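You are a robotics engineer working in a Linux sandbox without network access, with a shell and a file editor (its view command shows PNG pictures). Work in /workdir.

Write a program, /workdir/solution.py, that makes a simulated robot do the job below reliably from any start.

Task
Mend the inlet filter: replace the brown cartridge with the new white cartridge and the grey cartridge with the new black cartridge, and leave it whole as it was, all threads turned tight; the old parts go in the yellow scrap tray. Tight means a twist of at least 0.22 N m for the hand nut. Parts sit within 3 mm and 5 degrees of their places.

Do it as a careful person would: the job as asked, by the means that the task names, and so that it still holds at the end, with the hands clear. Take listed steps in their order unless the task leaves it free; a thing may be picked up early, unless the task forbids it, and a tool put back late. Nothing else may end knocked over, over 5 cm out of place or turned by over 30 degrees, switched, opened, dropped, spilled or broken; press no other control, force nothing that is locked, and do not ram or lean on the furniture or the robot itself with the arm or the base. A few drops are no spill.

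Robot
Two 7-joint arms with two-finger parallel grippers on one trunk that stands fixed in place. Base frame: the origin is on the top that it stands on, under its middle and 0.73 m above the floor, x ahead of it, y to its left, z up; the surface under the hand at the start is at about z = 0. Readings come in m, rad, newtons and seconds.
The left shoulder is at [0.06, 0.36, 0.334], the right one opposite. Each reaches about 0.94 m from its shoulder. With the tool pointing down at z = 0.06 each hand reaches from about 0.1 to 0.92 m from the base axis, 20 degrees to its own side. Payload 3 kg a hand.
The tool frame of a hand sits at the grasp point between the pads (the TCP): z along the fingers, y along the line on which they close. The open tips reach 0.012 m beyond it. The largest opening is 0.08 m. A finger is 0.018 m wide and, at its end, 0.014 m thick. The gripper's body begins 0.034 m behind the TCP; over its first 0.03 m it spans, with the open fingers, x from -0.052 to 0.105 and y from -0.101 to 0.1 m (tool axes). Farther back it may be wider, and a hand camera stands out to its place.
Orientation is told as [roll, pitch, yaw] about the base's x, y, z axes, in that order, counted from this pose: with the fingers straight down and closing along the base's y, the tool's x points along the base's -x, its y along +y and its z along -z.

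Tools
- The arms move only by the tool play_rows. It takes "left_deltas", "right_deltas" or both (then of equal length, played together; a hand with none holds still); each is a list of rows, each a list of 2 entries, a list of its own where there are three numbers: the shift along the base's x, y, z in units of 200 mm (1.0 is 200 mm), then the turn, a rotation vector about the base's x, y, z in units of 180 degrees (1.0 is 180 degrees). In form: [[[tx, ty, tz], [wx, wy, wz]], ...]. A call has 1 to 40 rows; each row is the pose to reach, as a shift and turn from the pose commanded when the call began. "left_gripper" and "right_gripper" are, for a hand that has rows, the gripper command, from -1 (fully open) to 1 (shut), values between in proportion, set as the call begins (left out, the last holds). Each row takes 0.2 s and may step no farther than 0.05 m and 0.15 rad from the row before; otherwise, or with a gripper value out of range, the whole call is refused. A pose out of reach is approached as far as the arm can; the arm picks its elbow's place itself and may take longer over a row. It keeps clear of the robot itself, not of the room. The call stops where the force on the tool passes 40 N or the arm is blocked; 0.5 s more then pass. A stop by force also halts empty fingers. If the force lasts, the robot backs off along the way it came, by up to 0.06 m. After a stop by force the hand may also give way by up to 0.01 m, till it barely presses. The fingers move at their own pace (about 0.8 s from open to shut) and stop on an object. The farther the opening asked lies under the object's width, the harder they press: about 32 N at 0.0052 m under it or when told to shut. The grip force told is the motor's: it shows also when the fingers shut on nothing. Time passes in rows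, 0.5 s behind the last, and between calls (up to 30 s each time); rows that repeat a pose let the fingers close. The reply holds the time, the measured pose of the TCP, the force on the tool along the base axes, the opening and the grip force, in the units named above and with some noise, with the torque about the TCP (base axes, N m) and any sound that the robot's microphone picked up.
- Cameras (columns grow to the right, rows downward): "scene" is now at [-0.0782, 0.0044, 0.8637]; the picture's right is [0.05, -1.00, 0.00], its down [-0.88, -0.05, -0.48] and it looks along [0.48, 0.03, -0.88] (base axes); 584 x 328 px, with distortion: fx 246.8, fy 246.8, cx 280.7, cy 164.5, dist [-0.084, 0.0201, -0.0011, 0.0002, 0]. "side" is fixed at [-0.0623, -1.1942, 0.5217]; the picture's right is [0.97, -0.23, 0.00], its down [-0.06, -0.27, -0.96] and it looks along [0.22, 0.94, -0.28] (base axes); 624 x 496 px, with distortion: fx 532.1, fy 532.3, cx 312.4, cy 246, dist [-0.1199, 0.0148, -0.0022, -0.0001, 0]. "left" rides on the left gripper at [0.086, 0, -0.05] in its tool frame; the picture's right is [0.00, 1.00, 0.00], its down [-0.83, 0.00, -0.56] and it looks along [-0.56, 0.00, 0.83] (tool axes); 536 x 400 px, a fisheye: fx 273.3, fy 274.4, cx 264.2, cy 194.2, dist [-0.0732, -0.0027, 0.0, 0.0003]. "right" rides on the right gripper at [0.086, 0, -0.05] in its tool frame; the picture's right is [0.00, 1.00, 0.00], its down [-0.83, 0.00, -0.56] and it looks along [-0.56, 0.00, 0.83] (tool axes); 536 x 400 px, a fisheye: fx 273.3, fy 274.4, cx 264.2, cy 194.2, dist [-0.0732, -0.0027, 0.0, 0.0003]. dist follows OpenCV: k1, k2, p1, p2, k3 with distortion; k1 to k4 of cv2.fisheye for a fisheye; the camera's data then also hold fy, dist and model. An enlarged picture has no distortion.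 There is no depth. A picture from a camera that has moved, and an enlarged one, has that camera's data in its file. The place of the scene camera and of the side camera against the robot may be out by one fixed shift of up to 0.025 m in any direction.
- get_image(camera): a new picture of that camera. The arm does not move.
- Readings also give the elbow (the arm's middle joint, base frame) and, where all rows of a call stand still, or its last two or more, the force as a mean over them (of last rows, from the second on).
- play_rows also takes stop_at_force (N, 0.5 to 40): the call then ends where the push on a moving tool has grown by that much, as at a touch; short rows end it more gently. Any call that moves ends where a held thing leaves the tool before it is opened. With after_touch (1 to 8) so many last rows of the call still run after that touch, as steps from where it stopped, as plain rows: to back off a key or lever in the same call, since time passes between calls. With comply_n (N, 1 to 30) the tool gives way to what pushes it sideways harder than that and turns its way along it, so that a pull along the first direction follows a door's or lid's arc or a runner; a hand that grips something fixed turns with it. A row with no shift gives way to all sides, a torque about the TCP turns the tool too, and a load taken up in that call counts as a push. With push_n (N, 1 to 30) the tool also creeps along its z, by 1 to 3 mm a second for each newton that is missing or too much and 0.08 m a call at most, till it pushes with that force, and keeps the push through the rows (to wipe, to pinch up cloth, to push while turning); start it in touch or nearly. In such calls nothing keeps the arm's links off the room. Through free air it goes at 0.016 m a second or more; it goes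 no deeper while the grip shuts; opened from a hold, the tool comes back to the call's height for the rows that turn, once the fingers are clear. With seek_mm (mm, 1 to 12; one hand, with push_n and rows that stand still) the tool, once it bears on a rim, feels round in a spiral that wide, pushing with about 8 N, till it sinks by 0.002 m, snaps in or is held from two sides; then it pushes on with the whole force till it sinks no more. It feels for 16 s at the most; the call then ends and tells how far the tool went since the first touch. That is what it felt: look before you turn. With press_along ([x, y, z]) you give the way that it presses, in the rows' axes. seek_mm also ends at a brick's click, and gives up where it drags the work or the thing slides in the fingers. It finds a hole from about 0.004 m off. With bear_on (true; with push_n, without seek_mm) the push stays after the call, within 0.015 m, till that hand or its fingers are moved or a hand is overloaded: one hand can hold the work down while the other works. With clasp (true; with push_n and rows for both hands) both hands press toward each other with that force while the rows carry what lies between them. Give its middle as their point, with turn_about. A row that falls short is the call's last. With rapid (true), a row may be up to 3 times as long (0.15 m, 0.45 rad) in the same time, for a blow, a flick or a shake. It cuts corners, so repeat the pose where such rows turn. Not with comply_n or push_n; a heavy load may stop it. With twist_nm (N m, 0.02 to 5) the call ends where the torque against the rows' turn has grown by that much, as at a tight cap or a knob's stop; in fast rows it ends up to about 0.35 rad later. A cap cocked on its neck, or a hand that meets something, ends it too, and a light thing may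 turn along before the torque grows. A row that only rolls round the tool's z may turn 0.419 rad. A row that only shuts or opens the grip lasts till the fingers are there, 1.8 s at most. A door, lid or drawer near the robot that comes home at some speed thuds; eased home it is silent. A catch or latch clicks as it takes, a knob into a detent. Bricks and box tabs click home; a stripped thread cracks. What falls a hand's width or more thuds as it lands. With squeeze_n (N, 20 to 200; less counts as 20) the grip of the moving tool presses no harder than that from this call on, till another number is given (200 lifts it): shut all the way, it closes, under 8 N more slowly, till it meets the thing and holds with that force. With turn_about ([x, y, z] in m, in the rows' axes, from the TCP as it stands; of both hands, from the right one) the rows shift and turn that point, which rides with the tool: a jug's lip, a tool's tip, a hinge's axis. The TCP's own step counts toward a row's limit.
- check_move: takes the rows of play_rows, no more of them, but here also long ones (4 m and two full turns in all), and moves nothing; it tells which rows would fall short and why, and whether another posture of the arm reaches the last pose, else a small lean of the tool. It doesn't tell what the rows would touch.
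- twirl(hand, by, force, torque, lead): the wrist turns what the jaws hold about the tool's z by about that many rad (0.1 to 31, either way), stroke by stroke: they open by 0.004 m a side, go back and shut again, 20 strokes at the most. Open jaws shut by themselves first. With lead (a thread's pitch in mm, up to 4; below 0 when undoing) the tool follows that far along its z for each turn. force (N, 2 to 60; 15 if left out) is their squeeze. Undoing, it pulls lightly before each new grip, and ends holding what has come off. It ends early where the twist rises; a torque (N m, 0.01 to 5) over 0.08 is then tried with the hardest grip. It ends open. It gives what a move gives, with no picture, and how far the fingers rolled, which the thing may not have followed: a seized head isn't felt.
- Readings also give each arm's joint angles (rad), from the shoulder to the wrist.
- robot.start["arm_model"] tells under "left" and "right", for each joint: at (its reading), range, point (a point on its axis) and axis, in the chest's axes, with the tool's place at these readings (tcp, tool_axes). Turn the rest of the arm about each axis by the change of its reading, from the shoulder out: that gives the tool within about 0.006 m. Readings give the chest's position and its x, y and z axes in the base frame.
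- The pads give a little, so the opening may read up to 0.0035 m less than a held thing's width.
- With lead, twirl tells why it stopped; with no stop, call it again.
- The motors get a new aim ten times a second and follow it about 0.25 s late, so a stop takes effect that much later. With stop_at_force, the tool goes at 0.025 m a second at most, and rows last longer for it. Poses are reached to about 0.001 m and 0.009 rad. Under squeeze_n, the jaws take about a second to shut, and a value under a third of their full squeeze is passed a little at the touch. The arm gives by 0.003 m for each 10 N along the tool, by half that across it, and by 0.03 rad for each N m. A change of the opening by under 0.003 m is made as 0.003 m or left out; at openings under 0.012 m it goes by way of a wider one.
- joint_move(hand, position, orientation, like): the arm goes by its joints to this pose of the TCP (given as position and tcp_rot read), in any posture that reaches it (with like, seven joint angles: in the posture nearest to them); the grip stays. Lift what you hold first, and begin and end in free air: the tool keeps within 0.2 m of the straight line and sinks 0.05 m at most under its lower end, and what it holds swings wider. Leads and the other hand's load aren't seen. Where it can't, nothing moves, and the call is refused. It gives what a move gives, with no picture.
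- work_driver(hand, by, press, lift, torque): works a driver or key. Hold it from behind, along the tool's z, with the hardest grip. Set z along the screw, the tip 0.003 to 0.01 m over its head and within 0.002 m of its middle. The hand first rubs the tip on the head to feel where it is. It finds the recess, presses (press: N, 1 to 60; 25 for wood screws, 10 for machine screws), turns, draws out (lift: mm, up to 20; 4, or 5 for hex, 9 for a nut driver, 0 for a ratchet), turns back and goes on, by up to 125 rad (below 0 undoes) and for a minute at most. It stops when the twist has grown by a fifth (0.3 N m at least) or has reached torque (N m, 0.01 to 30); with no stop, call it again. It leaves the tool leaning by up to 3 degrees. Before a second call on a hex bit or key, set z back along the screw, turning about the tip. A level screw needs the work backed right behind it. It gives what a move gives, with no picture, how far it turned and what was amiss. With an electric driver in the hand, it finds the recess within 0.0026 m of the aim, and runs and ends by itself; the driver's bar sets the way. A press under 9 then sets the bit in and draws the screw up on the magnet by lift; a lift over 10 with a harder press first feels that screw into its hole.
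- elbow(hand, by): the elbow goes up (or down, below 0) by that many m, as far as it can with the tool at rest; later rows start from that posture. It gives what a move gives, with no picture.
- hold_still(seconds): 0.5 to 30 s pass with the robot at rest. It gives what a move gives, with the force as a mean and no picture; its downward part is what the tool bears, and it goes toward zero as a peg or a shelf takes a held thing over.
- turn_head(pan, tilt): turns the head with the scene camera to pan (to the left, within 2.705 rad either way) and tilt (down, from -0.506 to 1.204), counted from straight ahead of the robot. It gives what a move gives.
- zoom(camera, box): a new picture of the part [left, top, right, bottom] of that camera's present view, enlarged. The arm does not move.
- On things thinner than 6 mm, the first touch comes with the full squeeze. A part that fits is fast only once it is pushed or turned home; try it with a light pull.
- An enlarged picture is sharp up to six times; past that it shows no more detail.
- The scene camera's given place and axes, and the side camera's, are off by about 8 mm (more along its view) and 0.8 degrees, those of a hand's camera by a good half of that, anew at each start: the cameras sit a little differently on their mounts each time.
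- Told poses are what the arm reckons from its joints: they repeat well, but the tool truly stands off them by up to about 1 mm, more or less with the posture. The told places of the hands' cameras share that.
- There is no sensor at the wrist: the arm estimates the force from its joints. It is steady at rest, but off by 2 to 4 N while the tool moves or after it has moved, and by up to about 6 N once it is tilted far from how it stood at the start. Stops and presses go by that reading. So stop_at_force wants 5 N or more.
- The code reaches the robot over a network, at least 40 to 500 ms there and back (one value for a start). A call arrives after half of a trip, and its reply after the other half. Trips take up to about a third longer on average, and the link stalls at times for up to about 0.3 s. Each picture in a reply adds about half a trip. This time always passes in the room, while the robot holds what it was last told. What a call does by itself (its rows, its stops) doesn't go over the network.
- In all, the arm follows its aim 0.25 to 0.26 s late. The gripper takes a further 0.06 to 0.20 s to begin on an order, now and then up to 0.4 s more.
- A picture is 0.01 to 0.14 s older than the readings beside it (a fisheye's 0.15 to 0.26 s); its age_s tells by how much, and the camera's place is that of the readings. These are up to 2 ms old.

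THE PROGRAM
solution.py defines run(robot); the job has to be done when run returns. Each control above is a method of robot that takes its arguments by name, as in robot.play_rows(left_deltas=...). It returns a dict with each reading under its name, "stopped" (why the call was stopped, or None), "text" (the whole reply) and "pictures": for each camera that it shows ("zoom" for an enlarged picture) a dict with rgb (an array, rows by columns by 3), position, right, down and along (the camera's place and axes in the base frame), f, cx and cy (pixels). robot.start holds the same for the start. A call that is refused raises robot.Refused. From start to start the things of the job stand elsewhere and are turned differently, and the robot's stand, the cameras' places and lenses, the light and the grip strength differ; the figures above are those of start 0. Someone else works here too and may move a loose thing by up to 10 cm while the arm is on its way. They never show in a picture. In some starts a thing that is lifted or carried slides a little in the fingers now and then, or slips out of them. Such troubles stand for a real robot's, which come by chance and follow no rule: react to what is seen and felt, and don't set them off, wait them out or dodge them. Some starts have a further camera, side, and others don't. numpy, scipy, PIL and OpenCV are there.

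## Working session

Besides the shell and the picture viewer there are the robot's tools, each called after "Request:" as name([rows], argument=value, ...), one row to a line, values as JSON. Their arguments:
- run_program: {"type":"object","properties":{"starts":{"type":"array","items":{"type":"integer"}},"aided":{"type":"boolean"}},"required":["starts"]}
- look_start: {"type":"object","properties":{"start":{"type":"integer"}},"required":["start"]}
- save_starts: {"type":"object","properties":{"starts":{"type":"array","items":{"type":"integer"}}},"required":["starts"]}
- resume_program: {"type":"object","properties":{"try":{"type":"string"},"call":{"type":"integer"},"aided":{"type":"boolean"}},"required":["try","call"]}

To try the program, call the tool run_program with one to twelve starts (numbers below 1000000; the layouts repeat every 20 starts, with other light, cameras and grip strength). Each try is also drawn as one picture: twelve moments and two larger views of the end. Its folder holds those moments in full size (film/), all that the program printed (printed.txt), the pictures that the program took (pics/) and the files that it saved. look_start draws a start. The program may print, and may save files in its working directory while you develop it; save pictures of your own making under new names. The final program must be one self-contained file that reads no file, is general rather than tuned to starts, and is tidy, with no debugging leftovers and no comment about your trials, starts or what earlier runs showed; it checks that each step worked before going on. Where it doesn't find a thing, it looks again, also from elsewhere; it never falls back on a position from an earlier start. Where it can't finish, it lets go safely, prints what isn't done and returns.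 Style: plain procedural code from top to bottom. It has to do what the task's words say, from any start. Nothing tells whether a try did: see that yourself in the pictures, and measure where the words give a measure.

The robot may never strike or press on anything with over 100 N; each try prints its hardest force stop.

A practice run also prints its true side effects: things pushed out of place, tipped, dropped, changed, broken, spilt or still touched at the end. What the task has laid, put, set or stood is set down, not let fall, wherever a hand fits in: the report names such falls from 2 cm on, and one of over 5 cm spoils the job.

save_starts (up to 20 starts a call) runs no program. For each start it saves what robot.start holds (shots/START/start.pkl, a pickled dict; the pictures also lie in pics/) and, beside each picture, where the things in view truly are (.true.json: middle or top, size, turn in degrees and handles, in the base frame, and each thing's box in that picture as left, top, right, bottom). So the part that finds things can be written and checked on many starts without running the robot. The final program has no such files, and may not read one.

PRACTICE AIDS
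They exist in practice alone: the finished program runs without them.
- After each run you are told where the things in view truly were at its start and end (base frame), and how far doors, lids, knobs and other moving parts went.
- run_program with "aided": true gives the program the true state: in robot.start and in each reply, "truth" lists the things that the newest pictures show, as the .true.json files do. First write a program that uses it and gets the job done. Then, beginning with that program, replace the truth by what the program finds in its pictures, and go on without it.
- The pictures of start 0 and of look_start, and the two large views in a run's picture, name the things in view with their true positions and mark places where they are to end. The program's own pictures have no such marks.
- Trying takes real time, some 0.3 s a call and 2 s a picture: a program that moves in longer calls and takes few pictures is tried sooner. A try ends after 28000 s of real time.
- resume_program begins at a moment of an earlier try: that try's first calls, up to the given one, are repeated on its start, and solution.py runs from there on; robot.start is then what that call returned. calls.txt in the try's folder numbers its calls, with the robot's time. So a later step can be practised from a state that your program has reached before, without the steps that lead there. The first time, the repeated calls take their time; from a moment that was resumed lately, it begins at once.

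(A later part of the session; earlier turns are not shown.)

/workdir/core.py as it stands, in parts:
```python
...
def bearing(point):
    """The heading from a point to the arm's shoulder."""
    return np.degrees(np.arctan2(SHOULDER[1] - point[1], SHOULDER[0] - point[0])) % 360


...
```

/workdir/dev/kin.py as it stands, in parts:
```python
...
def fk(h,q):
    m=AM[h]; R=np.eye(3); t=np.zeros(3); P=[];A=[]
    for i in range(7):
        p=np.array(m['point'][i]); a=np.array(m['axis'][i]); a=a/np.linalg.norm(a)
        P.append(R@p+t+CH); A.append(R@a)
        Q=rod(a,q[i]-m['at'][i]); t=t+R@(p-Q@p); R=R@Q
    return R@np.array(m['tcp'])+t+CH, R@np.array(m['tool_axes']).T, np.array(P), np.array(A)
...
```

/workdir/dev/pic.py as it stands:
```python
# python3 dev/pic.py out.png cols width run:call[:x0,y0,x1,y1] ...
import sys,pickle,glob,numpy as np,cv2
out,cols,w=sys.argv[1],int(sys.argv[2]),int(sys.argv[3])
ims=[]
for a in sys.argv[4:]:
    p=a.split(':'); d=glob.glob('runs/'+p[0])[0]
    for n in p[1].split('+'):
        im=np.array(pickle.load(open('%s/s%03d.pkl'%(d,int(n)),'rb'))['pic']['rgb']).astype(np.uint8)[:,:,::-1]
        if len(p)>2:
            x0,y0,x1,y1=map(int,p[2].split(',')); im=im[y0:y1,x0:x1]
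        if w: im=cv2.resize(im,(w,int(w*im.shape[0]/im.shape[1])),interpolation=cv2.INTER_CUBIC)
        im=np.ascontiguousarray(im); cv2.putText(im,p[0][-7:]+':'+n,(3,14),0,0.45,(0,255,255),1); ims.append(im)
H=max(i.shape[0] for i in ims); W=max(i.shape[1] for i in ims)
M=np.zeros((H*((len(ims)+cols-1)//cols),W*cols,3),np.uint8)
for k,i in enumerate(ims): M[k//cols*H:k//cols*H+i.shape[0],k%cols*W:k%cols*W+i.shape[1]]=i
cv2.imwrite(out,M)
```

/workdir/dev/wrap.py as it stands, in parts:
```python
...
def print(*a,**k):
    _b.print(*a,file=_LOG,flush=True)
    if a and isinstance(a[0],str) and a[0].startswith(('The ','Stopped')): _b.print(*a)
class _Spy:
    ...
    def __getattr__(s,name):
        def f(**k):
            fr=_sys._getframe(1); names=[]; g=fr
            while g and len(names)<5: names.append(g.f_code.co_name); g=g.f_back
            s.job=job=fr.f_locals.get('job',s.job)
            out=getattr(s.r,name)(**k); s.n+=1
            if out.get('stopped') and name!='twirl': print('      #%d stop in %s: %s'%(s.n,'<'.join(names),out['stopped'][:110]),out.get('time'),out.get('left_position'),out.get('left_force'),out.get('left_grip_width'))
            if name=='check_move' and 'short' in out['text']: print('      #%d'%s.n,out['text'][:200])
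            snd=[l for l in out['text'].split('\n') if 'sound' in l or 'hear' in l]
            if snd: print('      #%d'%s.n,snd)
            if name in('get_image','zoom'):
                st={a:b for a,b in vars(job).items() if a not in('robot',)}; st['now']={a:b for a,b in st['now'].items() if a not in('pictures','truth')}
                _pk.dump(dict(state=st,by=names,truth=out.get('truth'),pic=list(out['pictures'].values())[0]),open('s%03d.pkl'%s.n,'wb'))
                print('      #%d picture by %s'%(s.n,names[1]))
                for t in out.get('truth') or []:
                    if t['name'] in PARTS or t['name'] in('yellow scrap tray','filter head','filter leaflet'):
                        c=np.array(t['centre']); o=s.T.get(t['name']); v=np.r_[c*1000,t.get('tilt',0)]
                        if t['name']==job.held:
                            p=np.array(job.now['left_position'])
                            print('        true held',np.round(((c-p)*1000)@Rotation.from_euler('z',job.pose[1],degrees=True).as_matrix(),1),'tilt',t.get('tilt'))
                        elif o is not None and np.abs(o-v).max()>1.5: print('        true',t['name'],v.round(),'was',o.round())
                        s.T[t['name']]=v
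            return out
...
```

```bash
cd /workdir && grep -n -B8 -A12 "Trying again" runs/020_start9/log.txt | grep -v "picture by" | cut -c1-240 | head -50; grep -h "left \|in hand\|true held" runs/020_start{0,6,8,10}/log.txt | grep -v "stop in" | cut -c1-100 | paste -sd' ' | sed 's/  */ /g; s/true held/\nT/g' | cut -c1-220 | head -70
```

```text
157-      #247 stop in play<feel_to<put_on<transfer<run: stopped in row 7 (left hand): the force on the tool changed by as much as was asked; the commanded pose now li 725.1 [0.2726, -0.0242, 0.148] [2.5, 2.6, 1.6] 0.0525
158-   left 4.6 [2.5, 2.6, 1.6]
159-      #249 stop in play<feel_to<put_on<transfer<run: stopped in row 5 (left hand): the force on the tool changed by as much as was asked; the commanded pose now li 728.2 [0.2723, -0.0244, 0.1476] [1.7, 2.9, 4.9] 0.0525
160-   left 4.2 [1.7, 2.9, 4.9]
161-      #251 stop in play<feel_to<put_on<transfer<run: stopped in row 5 (left hand): the force on the tool changed by as much as was asked; the commanded pose now li 731.3 [0.2718, -0.0248, 0.1472] [1.2, 2.5, 4.8] 0.0525
162-   left 3.8 [1.2, 2.5, 4.8]
163-      #253 stop in play<feel_to<put_on<transfer<run: stopped in row 5 (left hand): the force on the tool changed by as much as was asked; the commanded pose now li 734.4 [0.272, -0.0251, 0.1473] [1.5, 5.9, 4.5] 0.0525
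164-   left 3.9 [1.5, 5.9, 4.5]
165:The filter lid: it does not go on the rod. Trying again.
166-   park filter lid [0.199 0.133 0.031] (150, np.float64(50.0))
168-        true held [ -0.9   0.9 -14.9] tilt 1
169-   in hand filter lid [0.07 0.67] -1.59 0.73 0.0525 29.5
170-      #258 stop in play<feel_to<set_down<recover<transfer: stopped in row 8 (left hand): the force on the tool changed by as much as was asked; the commanded pose now li 745.4 [0.1995, 0.1315, 0.0349] [2.6, 3.2, 0.2] 0.0525
172-        true filter lid [200. 131.  21.   0.] was [199. 131.  41.   1.]
173-   rod filter lid [271.8 -25.4 155. ] 4.93 0.78 top [ 1.6 -1.2] 26.77 0.48 0.12
175-   pick filter lid [0.1998 0.1308 0.031 ] (150, 50)
177-   grip filter lid 771.6 [0.1994, 0.1314, 0.0306] 0.053 32.1
 
T [ 0.8 0.4 -9.8] tilt 3 in hand filter lid [-0.71 -0.74] -1.22 0.84 0.0531 31.3 
T [ 0.4 0.7 -39.9] tilt 0 in hand clear sleeve [-0.41 -0.32] 0.01 0.97 0.0541 31.9 
T [-0.4 0.3 -6.7] tilt 0 in hand orange cartridge [-0.61 -0.23] -0.04 0.87 0.0439 31.5 
T [-0.4 -0.3 -8. ] tilt 6 in hand strainer disc [0.49 0.43] -0.11 0.68 0.0429 31.5 
T [-1.1 -0.1 -7.5] tilt 14 
T [-1. -0.1 -9.6] tilt 8 
T [ 0.2 0.8 -10.4] tilt 0 in hand white cartridge [ 0.45 -0.39] -0.3 0.82 0.0439 32.0 left 94.7 [-2.1, 0.0, 3.0] left 94.2 [-1.9, -1.1, 2.3] left 94.0 [-2.1, -0.5, 0.5] left 0.0 [-3.6, -0.8, -0.3] 
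T [-1. 0.7 -8.3] tilt 0 in hand black cartridge [-0.59 0.04] -0.22 0.8 0.0439 32.2 left 0.0 [-3.5, -1.7, -0.6] 
T [-0.1 0.5 -9.1] tilt 1 in hand strainer disc [ 0.03 -0.34] -0.37 0.62 0.0429 31.7 left 0.0 [-1.1, 0.5, -0.2] 
T [ 1. 0.5 -7.3] tilt 0 in hand orange cartridge [ 1.49 -0.45] -0.22 0.77 0.0432 30.7 left 0.0 [-3.5, -0.8, -0.3] 
T [ 0.4 0.8 -40.1] tilt 0 in hand clear sleeve [-0.78 -0.2 ] 0.14 0.96 0.0541 31.7 left 0.0 [-2.7, -2.2, -1.2] 
T [ 0.5 1.4 -10.9] tilt 0 in hand filter lid [ 1.32 -0.02] -0.46 0.71 0.0531 32.3 left 16.5 [-3.5, -0.8, 1.4] left 0.0 [-2.9, -0.1, 0.4] 
T [-0.3 0.7 -5.2] tilt 0 nut down [323.1 -23.8 167.4] 151.0 [-0.8, 0.2, 2.2] stopped in row 5 (left hand): the force on th 
T [ 0.6 0.6 -9.5] tilt 4 in hand filter lid [1.07 0.18] -1.2 0.72 0.053 30.4 
T [ 1. 0.7 -39.9] tilt 0 in hand clear sleeve [ 0.71 -0.19] -0.23 1.0 0.053 33.2 
T [ 1.7 -0. -7.4] tilt 0 in hand orange cartridge [ 2.09 -0.08] -0.01 0.82 0.0432 31.7 
T [ 1.1 0.6 -8.7] tilt 0 in hand strainer disc [1.2 0.14] -0.35 0.63 0.0432 31.3 
T [-0.5 0.4 -8. ] tilt 14 
T [-1.2 -0.1 -9.5] tilt 8 
T [ 1. 0.6 -10. ] tilt 0 in hand white cartridge [0.76 0.09] -0.19 0.82 0.0435 31.0 left 0.0 [1.7, 0.2, -0.3] 
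T [ 0.4 -0. -7.7] tilt 0 in hand black cartridge [-0.31 -0.31] -0.18 0.76 0.0439 30.7 left 0.0 [1.6, 0.8, -0.3] 
T [ 0.3 0.8 -8.1] tilt 0 in hand strainer disc [0.3 0.13] -0.34 0.67 0.0432 31.9 left 0.0 [1.0, 0.4, 0.2] 
T [-0.3 0.1 -7. ] tilt 0 in hand orange cartridge [-0.21 -0.18] -0.2 0.78 0.0435 31.9 left 0.0 [0.3, 1.3, -0.4] 
T [ 0.6 0.5 -40.3] tilt 0 in hand clear sleeve [0.21 0.02] -0.1 1.0 0.053 32.6 left 0.0 [1.6, 0.9, -0.5] 
T [ 0.3 0.6 -10.1] tilt 0 in hand filter lid [0.03 0.01] -0.48 0.71 0.053 31.4 left 0.0 [0.6, 1.3, 2.9] 
T [ 1.1 0.8 -4.8] tilt 0 nut down [322.1 24.7 166.8] 150.9 [-1.7, -0.8, -1.4] stopped in row 5 (left hand): the force on 
T [ 1. -0.5 -10.3] tilt 0 in hand filter lid [0.73 0.29] -0.71 0.57 0.0532 31.4 
T [ 0.2 -0.2 -40. ] tilt 0 in hand clear sleeve [0.57 0.37] -0.04 0.98 0.0539 32.6 
T [ 0.2 0.2 -7.1] tilt 1 in hand orange cartridge [ 0.52 -0.37] -0.09 0.82 0.0435 31.6 
T [ 0.7 -0.3 -8.9] tilt 0 in hand strainer disc [ 0.62 -0.3 ] -0.22 0.51 0.0434 31.0 
T [-1.6 0.1 -8.2] tilt 20 
T [ -1.9 -0. -10.5] tilt 14 
T [ -1.2 -0.3 -10.4] tilt 0 in hand white cartridge [-0.94 -0.08] -0.25 0.74 0.0433 31.4 left 0.0 [0.6, 4.5, 2.7] #138 left hand would fall short: row 12, 13, 14, 15, 16, 17, 18, 19, 20, 21, 22, 23, 24 (row 1 #139 left h
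T [ 1.2 0.2 -7.9] tilt 0 in hand black cartridge [0.7 0.23] -0.24 0.78 0.0433 31.5 left 0.0 [0.8, 2.8, 1.2] 
T [-0.4 0. -8.1] tilt 0 in hand strainer disc [-0.75 0.18] -0.34 0.66 0.0434 31.4 left 0.0 [0.8, 2.1, 1.6] 
T [ 0.5 -0.5 -7.2] tilt 0 in hand orange cartridge [0.37 0.08] -0.08 0.85 0.0438 30.7 left 0.0 [0.7, 2.6, -0.4] 
T [ 0.4 -0.9 -39.9] tilt 0 in hand clear sleeve [ 0.23 -0.24] 0.02 0.98 0.0539 31.3 left 0.0 [0.6, 2.7, 1.1] 
T [ 0.4 0.4 -9.2] tilt 0 in hand filter lid [-0.21 0.44] -0.38 0.77 0.0531 31.2 left 0.0 [0.3, 3.6, 3.8] 
T [-0.7 -0.1 -4.8] tilt 0 nut down [321.3 25.3 167. ] 151.0 [-0.1, 3.3, 0.4] stopped in row 4 (left hand): the force on th 
T [ -0.9 0.1 -10.1] tilt 7 in hand filter lid [-0.78 0.27] -0.73 0.52 0.0529 32.9 
T [ -2. -0.6 -40.2] tilt 0 in hand clear sleeve [-1.53 -0.82] 0.15 1.0 0.0535 35.6 
T [-0.8 -0.5 -6.7] tilt 0 in hand orange cartridge [-1.12 -1.23] 0.29 0.73 0.0436 33.7 
T [-1.1 -0.2 -8.1] tilt 0 in hand strainer disc [-1.49 -0.89] 0.01 0.57 0.043 33.6 
T [-4.8 -0.3 -6.9] tilt 20 
T [-3.8 -0.4 -9.8] tilt 20 
T [ -0.2 -0.3 -10.4] tilt 0 in hand white cartridge [-0.03 -0.68] -0.08 0.69 0.0439 33.0 left 0.0 [2.8, -1.7, 0.5] 
T [-0.5 -0.8 -8.7] tilt 0 in hand black cartridge [ 0.3 -0.65] -0.16 0.79 0.0437 33.8 left 0.0 [3.6, -1.1, -0.7] 
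T [ 0.3 -0. -8.2] tilt 0 in hand strainer disc [ 1.11 -0.2 ] -0.18 0.71 0.0439 32.3 left 0.0 [3.6, -0.6, 0.4] 
T [ 0.4 -0.6 -7.1] tilt 0 in hand orange cartridge [ 0.13 -0.78] -0.04 0.82 0.0436 32.5 left 0.0 [4.6, -3.6, 0.4] 
T [ -1. -0.5 -39.9] tilt 1 in hand clear sleeve [-0.32 -0.3 ] 0.15 1.0 0.0535 34.6 left 0.0 [3.9, -0.8, -0.8] 
T [ 0.3 -0.7 -10. ] tilt 0 in hand filter lid [ 1.01 -0.32] -0.56 0.72 0.0527 33.7 left 16.3 [3.3, 0.4, 3.1] left 0.0 [4.6, -1.4, 3.8] 
T [ 0.3 -0.3 -4.6] tilt 0 nut down [271.9 -24.4 166.7] 150.8 [0.3, -0.9, 1.7] stopped in row 5 (left hand): the force on th
```

```bash
cd /workdir && grep -h "picture by scrap" runs/020_start{0,8}/log.txt; grep "picture by survey" runs/020_start{0,5}/log.txt; python3 - <<'E'
import pickle,glob,numpy as np,sys
sys.path.insert(0,'.')
from core import *
import pickle
st=pickle.load(open('shots/0/start.pkl','rb'))
M=st['arm_model']['left']; print(M.keys() if isinstance(M,dict) else M)
print(open('dev/kin.py').read()[:1500])
E
```

```text
      #94 picture by scrap
      #98 picture by scrap
      #108 picture by scrap
      #112 picture by scrap
      #96 picture by scrap
      #100 picture by scrap
      #110 picture by scrap
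      #114 picture by scrap
runs/020_start0/log.txt:      #5 picture by survey
runs/020_start0/log.txt:      #20 picture by survey
runs/020_start0/log.txt:      #277 picture by survey
runs/020_start5/log.txt:      #5 picture by survey
runs/020_start5/log.txt:      #20 picture by survey
runs/020_start5/log.txt:      #287 picture by survey
runs/020_start5/log.txt:      #329 picture by survey
dict_keys(['at', 'range', 'point', 'axis', 'slides', 'tcp', 'tool_axes'])
import sys; sys.path.insert(0,'/workdir/dev')
from lib import *
st=pickle.load(open('/workdir/shots/0/start.pkl','rb'))
AM=st['arm_model']; CH=np.array(st['chest position'])
def rod(a,t):
    K=np.array([[0,-a[2],a[1]],[a[2],0,-a[0]],[-a[1],a[0],0]]); return np.eye(3)+np.sin(t)*K+(1-np.cos(t))*K@K
def fk(h,q):
    m=AM[h]; R=np.eye(3); t=np.zeros(3); P=[];A=[]
    for i in range(7):
        p=np.array(m['point'][i]); a=np.array(m['axis'][i]); a=a/np.linalg.norm(a)
        P.append(R@p+t+CH); A.append(R@a)
        Q=rod(a,q[i]-m['at'][i]); t=t+R@(p-Q@p); R=R@Q
    return R@np.array(m['tcp'])+t+CH, R@np.array(m['tool_axes']).T, np.array(P), np.array(A)
def ik(h,p,R,q,n=60):
    q=np.array(q,float); rg=np.array(AM[h]['range']); mid=rg.mean(1); w=(rg[:,1]-rg[:,0])/2
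    for it in range(n):
        x,Q,P,A=fk(h,q)
        e=np.r_[p-x,0.3*Rot.from_matrix(R@Q.T).as_rotvec()]
        J=np.vstack([np.cross(A,x-P).T,0.3*A.T])
        Ji=J.T@np.linalg.inv(J@J.T+1e-4*np.eye(6))
        g=-((q-mid)/w)**5*0.3*(it<n-8)
        d=Ji@e+(np.eye(7)-Ji@J)@g
        d*=min(1,0.4/np.abs(d).max()); q=np.clip(q+d,rg[:,0],rg[:,1])
    return q,np.linalg.norm(e),np.minimum(q-rg[:,0],rg[:,1]-q).min()
if __name__=='__main__':
    np.set_printoptions(precision=2,suppress=True,linewidth=150)
    h='left'
    for p in([0.30,0.0,0.07],[0.30,0.0,0.19],[0.43,0.3,0.035],[0.25,0.15,0.035],[0.39,-0.29,0.04]):
        print(p)
        for az in range(-150,181,30):
            best=None
            for q7 in(-3,-1
```

```bash
cd /workdir && python3 dev/pic.py v/a.png 3 0 020_start0:94+108+112 020_start8:96+110 020_start5:287; python3 - <<'E'
import sys; sys.path.insert(0,'dev'); sys.path.insert(0,'.')
from kin import fk
import pickle,glob,numpy as np
from core import *
np.set_printoptions(precision=3,suppress=True,linewidth=150)
seen=set()
for f in sorted(glob.glob('runs/020_start*/s*.pkl')):
    s=pickle.load(open(f,'rb'))['state']; p=s['pose']
    if p[2]<40 or p[0][2]>0.09: continue
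    rel=int(round((p[1]-bearing(p[0]))/20)*20)
    if rel in seen: continue
    seen.add(rel)
    x,Q,P,A=fk('left',s['now']['left_joint angles'])
    # point of axis 6 nearest to axis 5
    M=np.c_[A[4],-A[5]]; t=np.linalg.lstsq(M,P[5]-P[4],rcond=None)[0]; c=P[4]+t[0]*A[4]
    print(rel,'z',round(p[0][2],3),'j6 in tool',(c-x)@Q,'above tcp',round(c[2]-x[2],3),'ax6',A[5],'ax5',A[4])
E
```

```text
60 z 0.056 j6 in tool [ 0.085  0.023 -0.207] above tcp 0.198 ax6 [ 0.004  0.979 -0.205] ax5 [-0.225  0.201  0.954]
20 z 0.054 j6 in tool [ 0.088  0.007 -0.207] above tcp 0.201 ax6 [ 0.388  0.919 -0.063] ax5 [-0.122  0.119  0.985]
-120 z 0.052 j6 in tool [ 0.083 -0.028 -0.207] above tcp 0.196 ax6 [ 0.652 -0.716  0.249] ax5 [-0.098  0.246  0.964]
100 z 0.081 j6 in tool [ 0.036  0.08  -0.207] above tcp 0.178 ax6 [ 0.256  0.752 -0.608] ax5 [-0.289  0.659  0.694]
-60 z 0.079 j6 in tool [ 0.087 -0.011 -0.207] above tcp 0.2 ax6 [ 0.9   -0.425  0.1  ] ax5 [0.102 0.425 0.899]
-20 z 0.077 j6 in tool [ 0.088 -0.001 -0.207] above tcp 0.201 ax6 [0.864 0.503 0.01 ] ax5 [-0.139  0.219  0.966]
40 z 0.075 j6 in tool [ 0.085  0.023 -0.207] above tcp 0.198 ax6 [ 0.169  0.965 -0.201] ax5 [-0.296  0.244  0.924]
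0 z 0.079 j6 in tool [ 0.085  0.023 -0.207] above tcp 0.198 ax6 [ 0.919  0.336 -0.205] ax5 [-0.139  0.765  0.629]
-40 z 0.056 j6 in tool [ 0.088  0.002 -0.207] above tcp 0.201 ax6 [ 0.982 -0.189 -0.018] ax5 [0.066 0.254 0.965]
-100 z 0.071 j6 in tool [ 0.085 -0.023 -0.207] above tcp 0.198 ax6 [ 0.848 -0.492  0.196] ax5 [-0.058  0.281  0.958]
80 z 0.07 j6 in tool [ 0.082  0.031 -0.207] above tcp 0.196 ax6 [-0.425  0.862 -0.275] ax5 [-0.18   0.218  0.959]
-80 z 0.079 j6 in tool [ 0.083 -0.029 -0.207] above tcp 0.197 ax6 [0.966 0.045 0.256] ax5 [-0.259  0.205  0.944]
```

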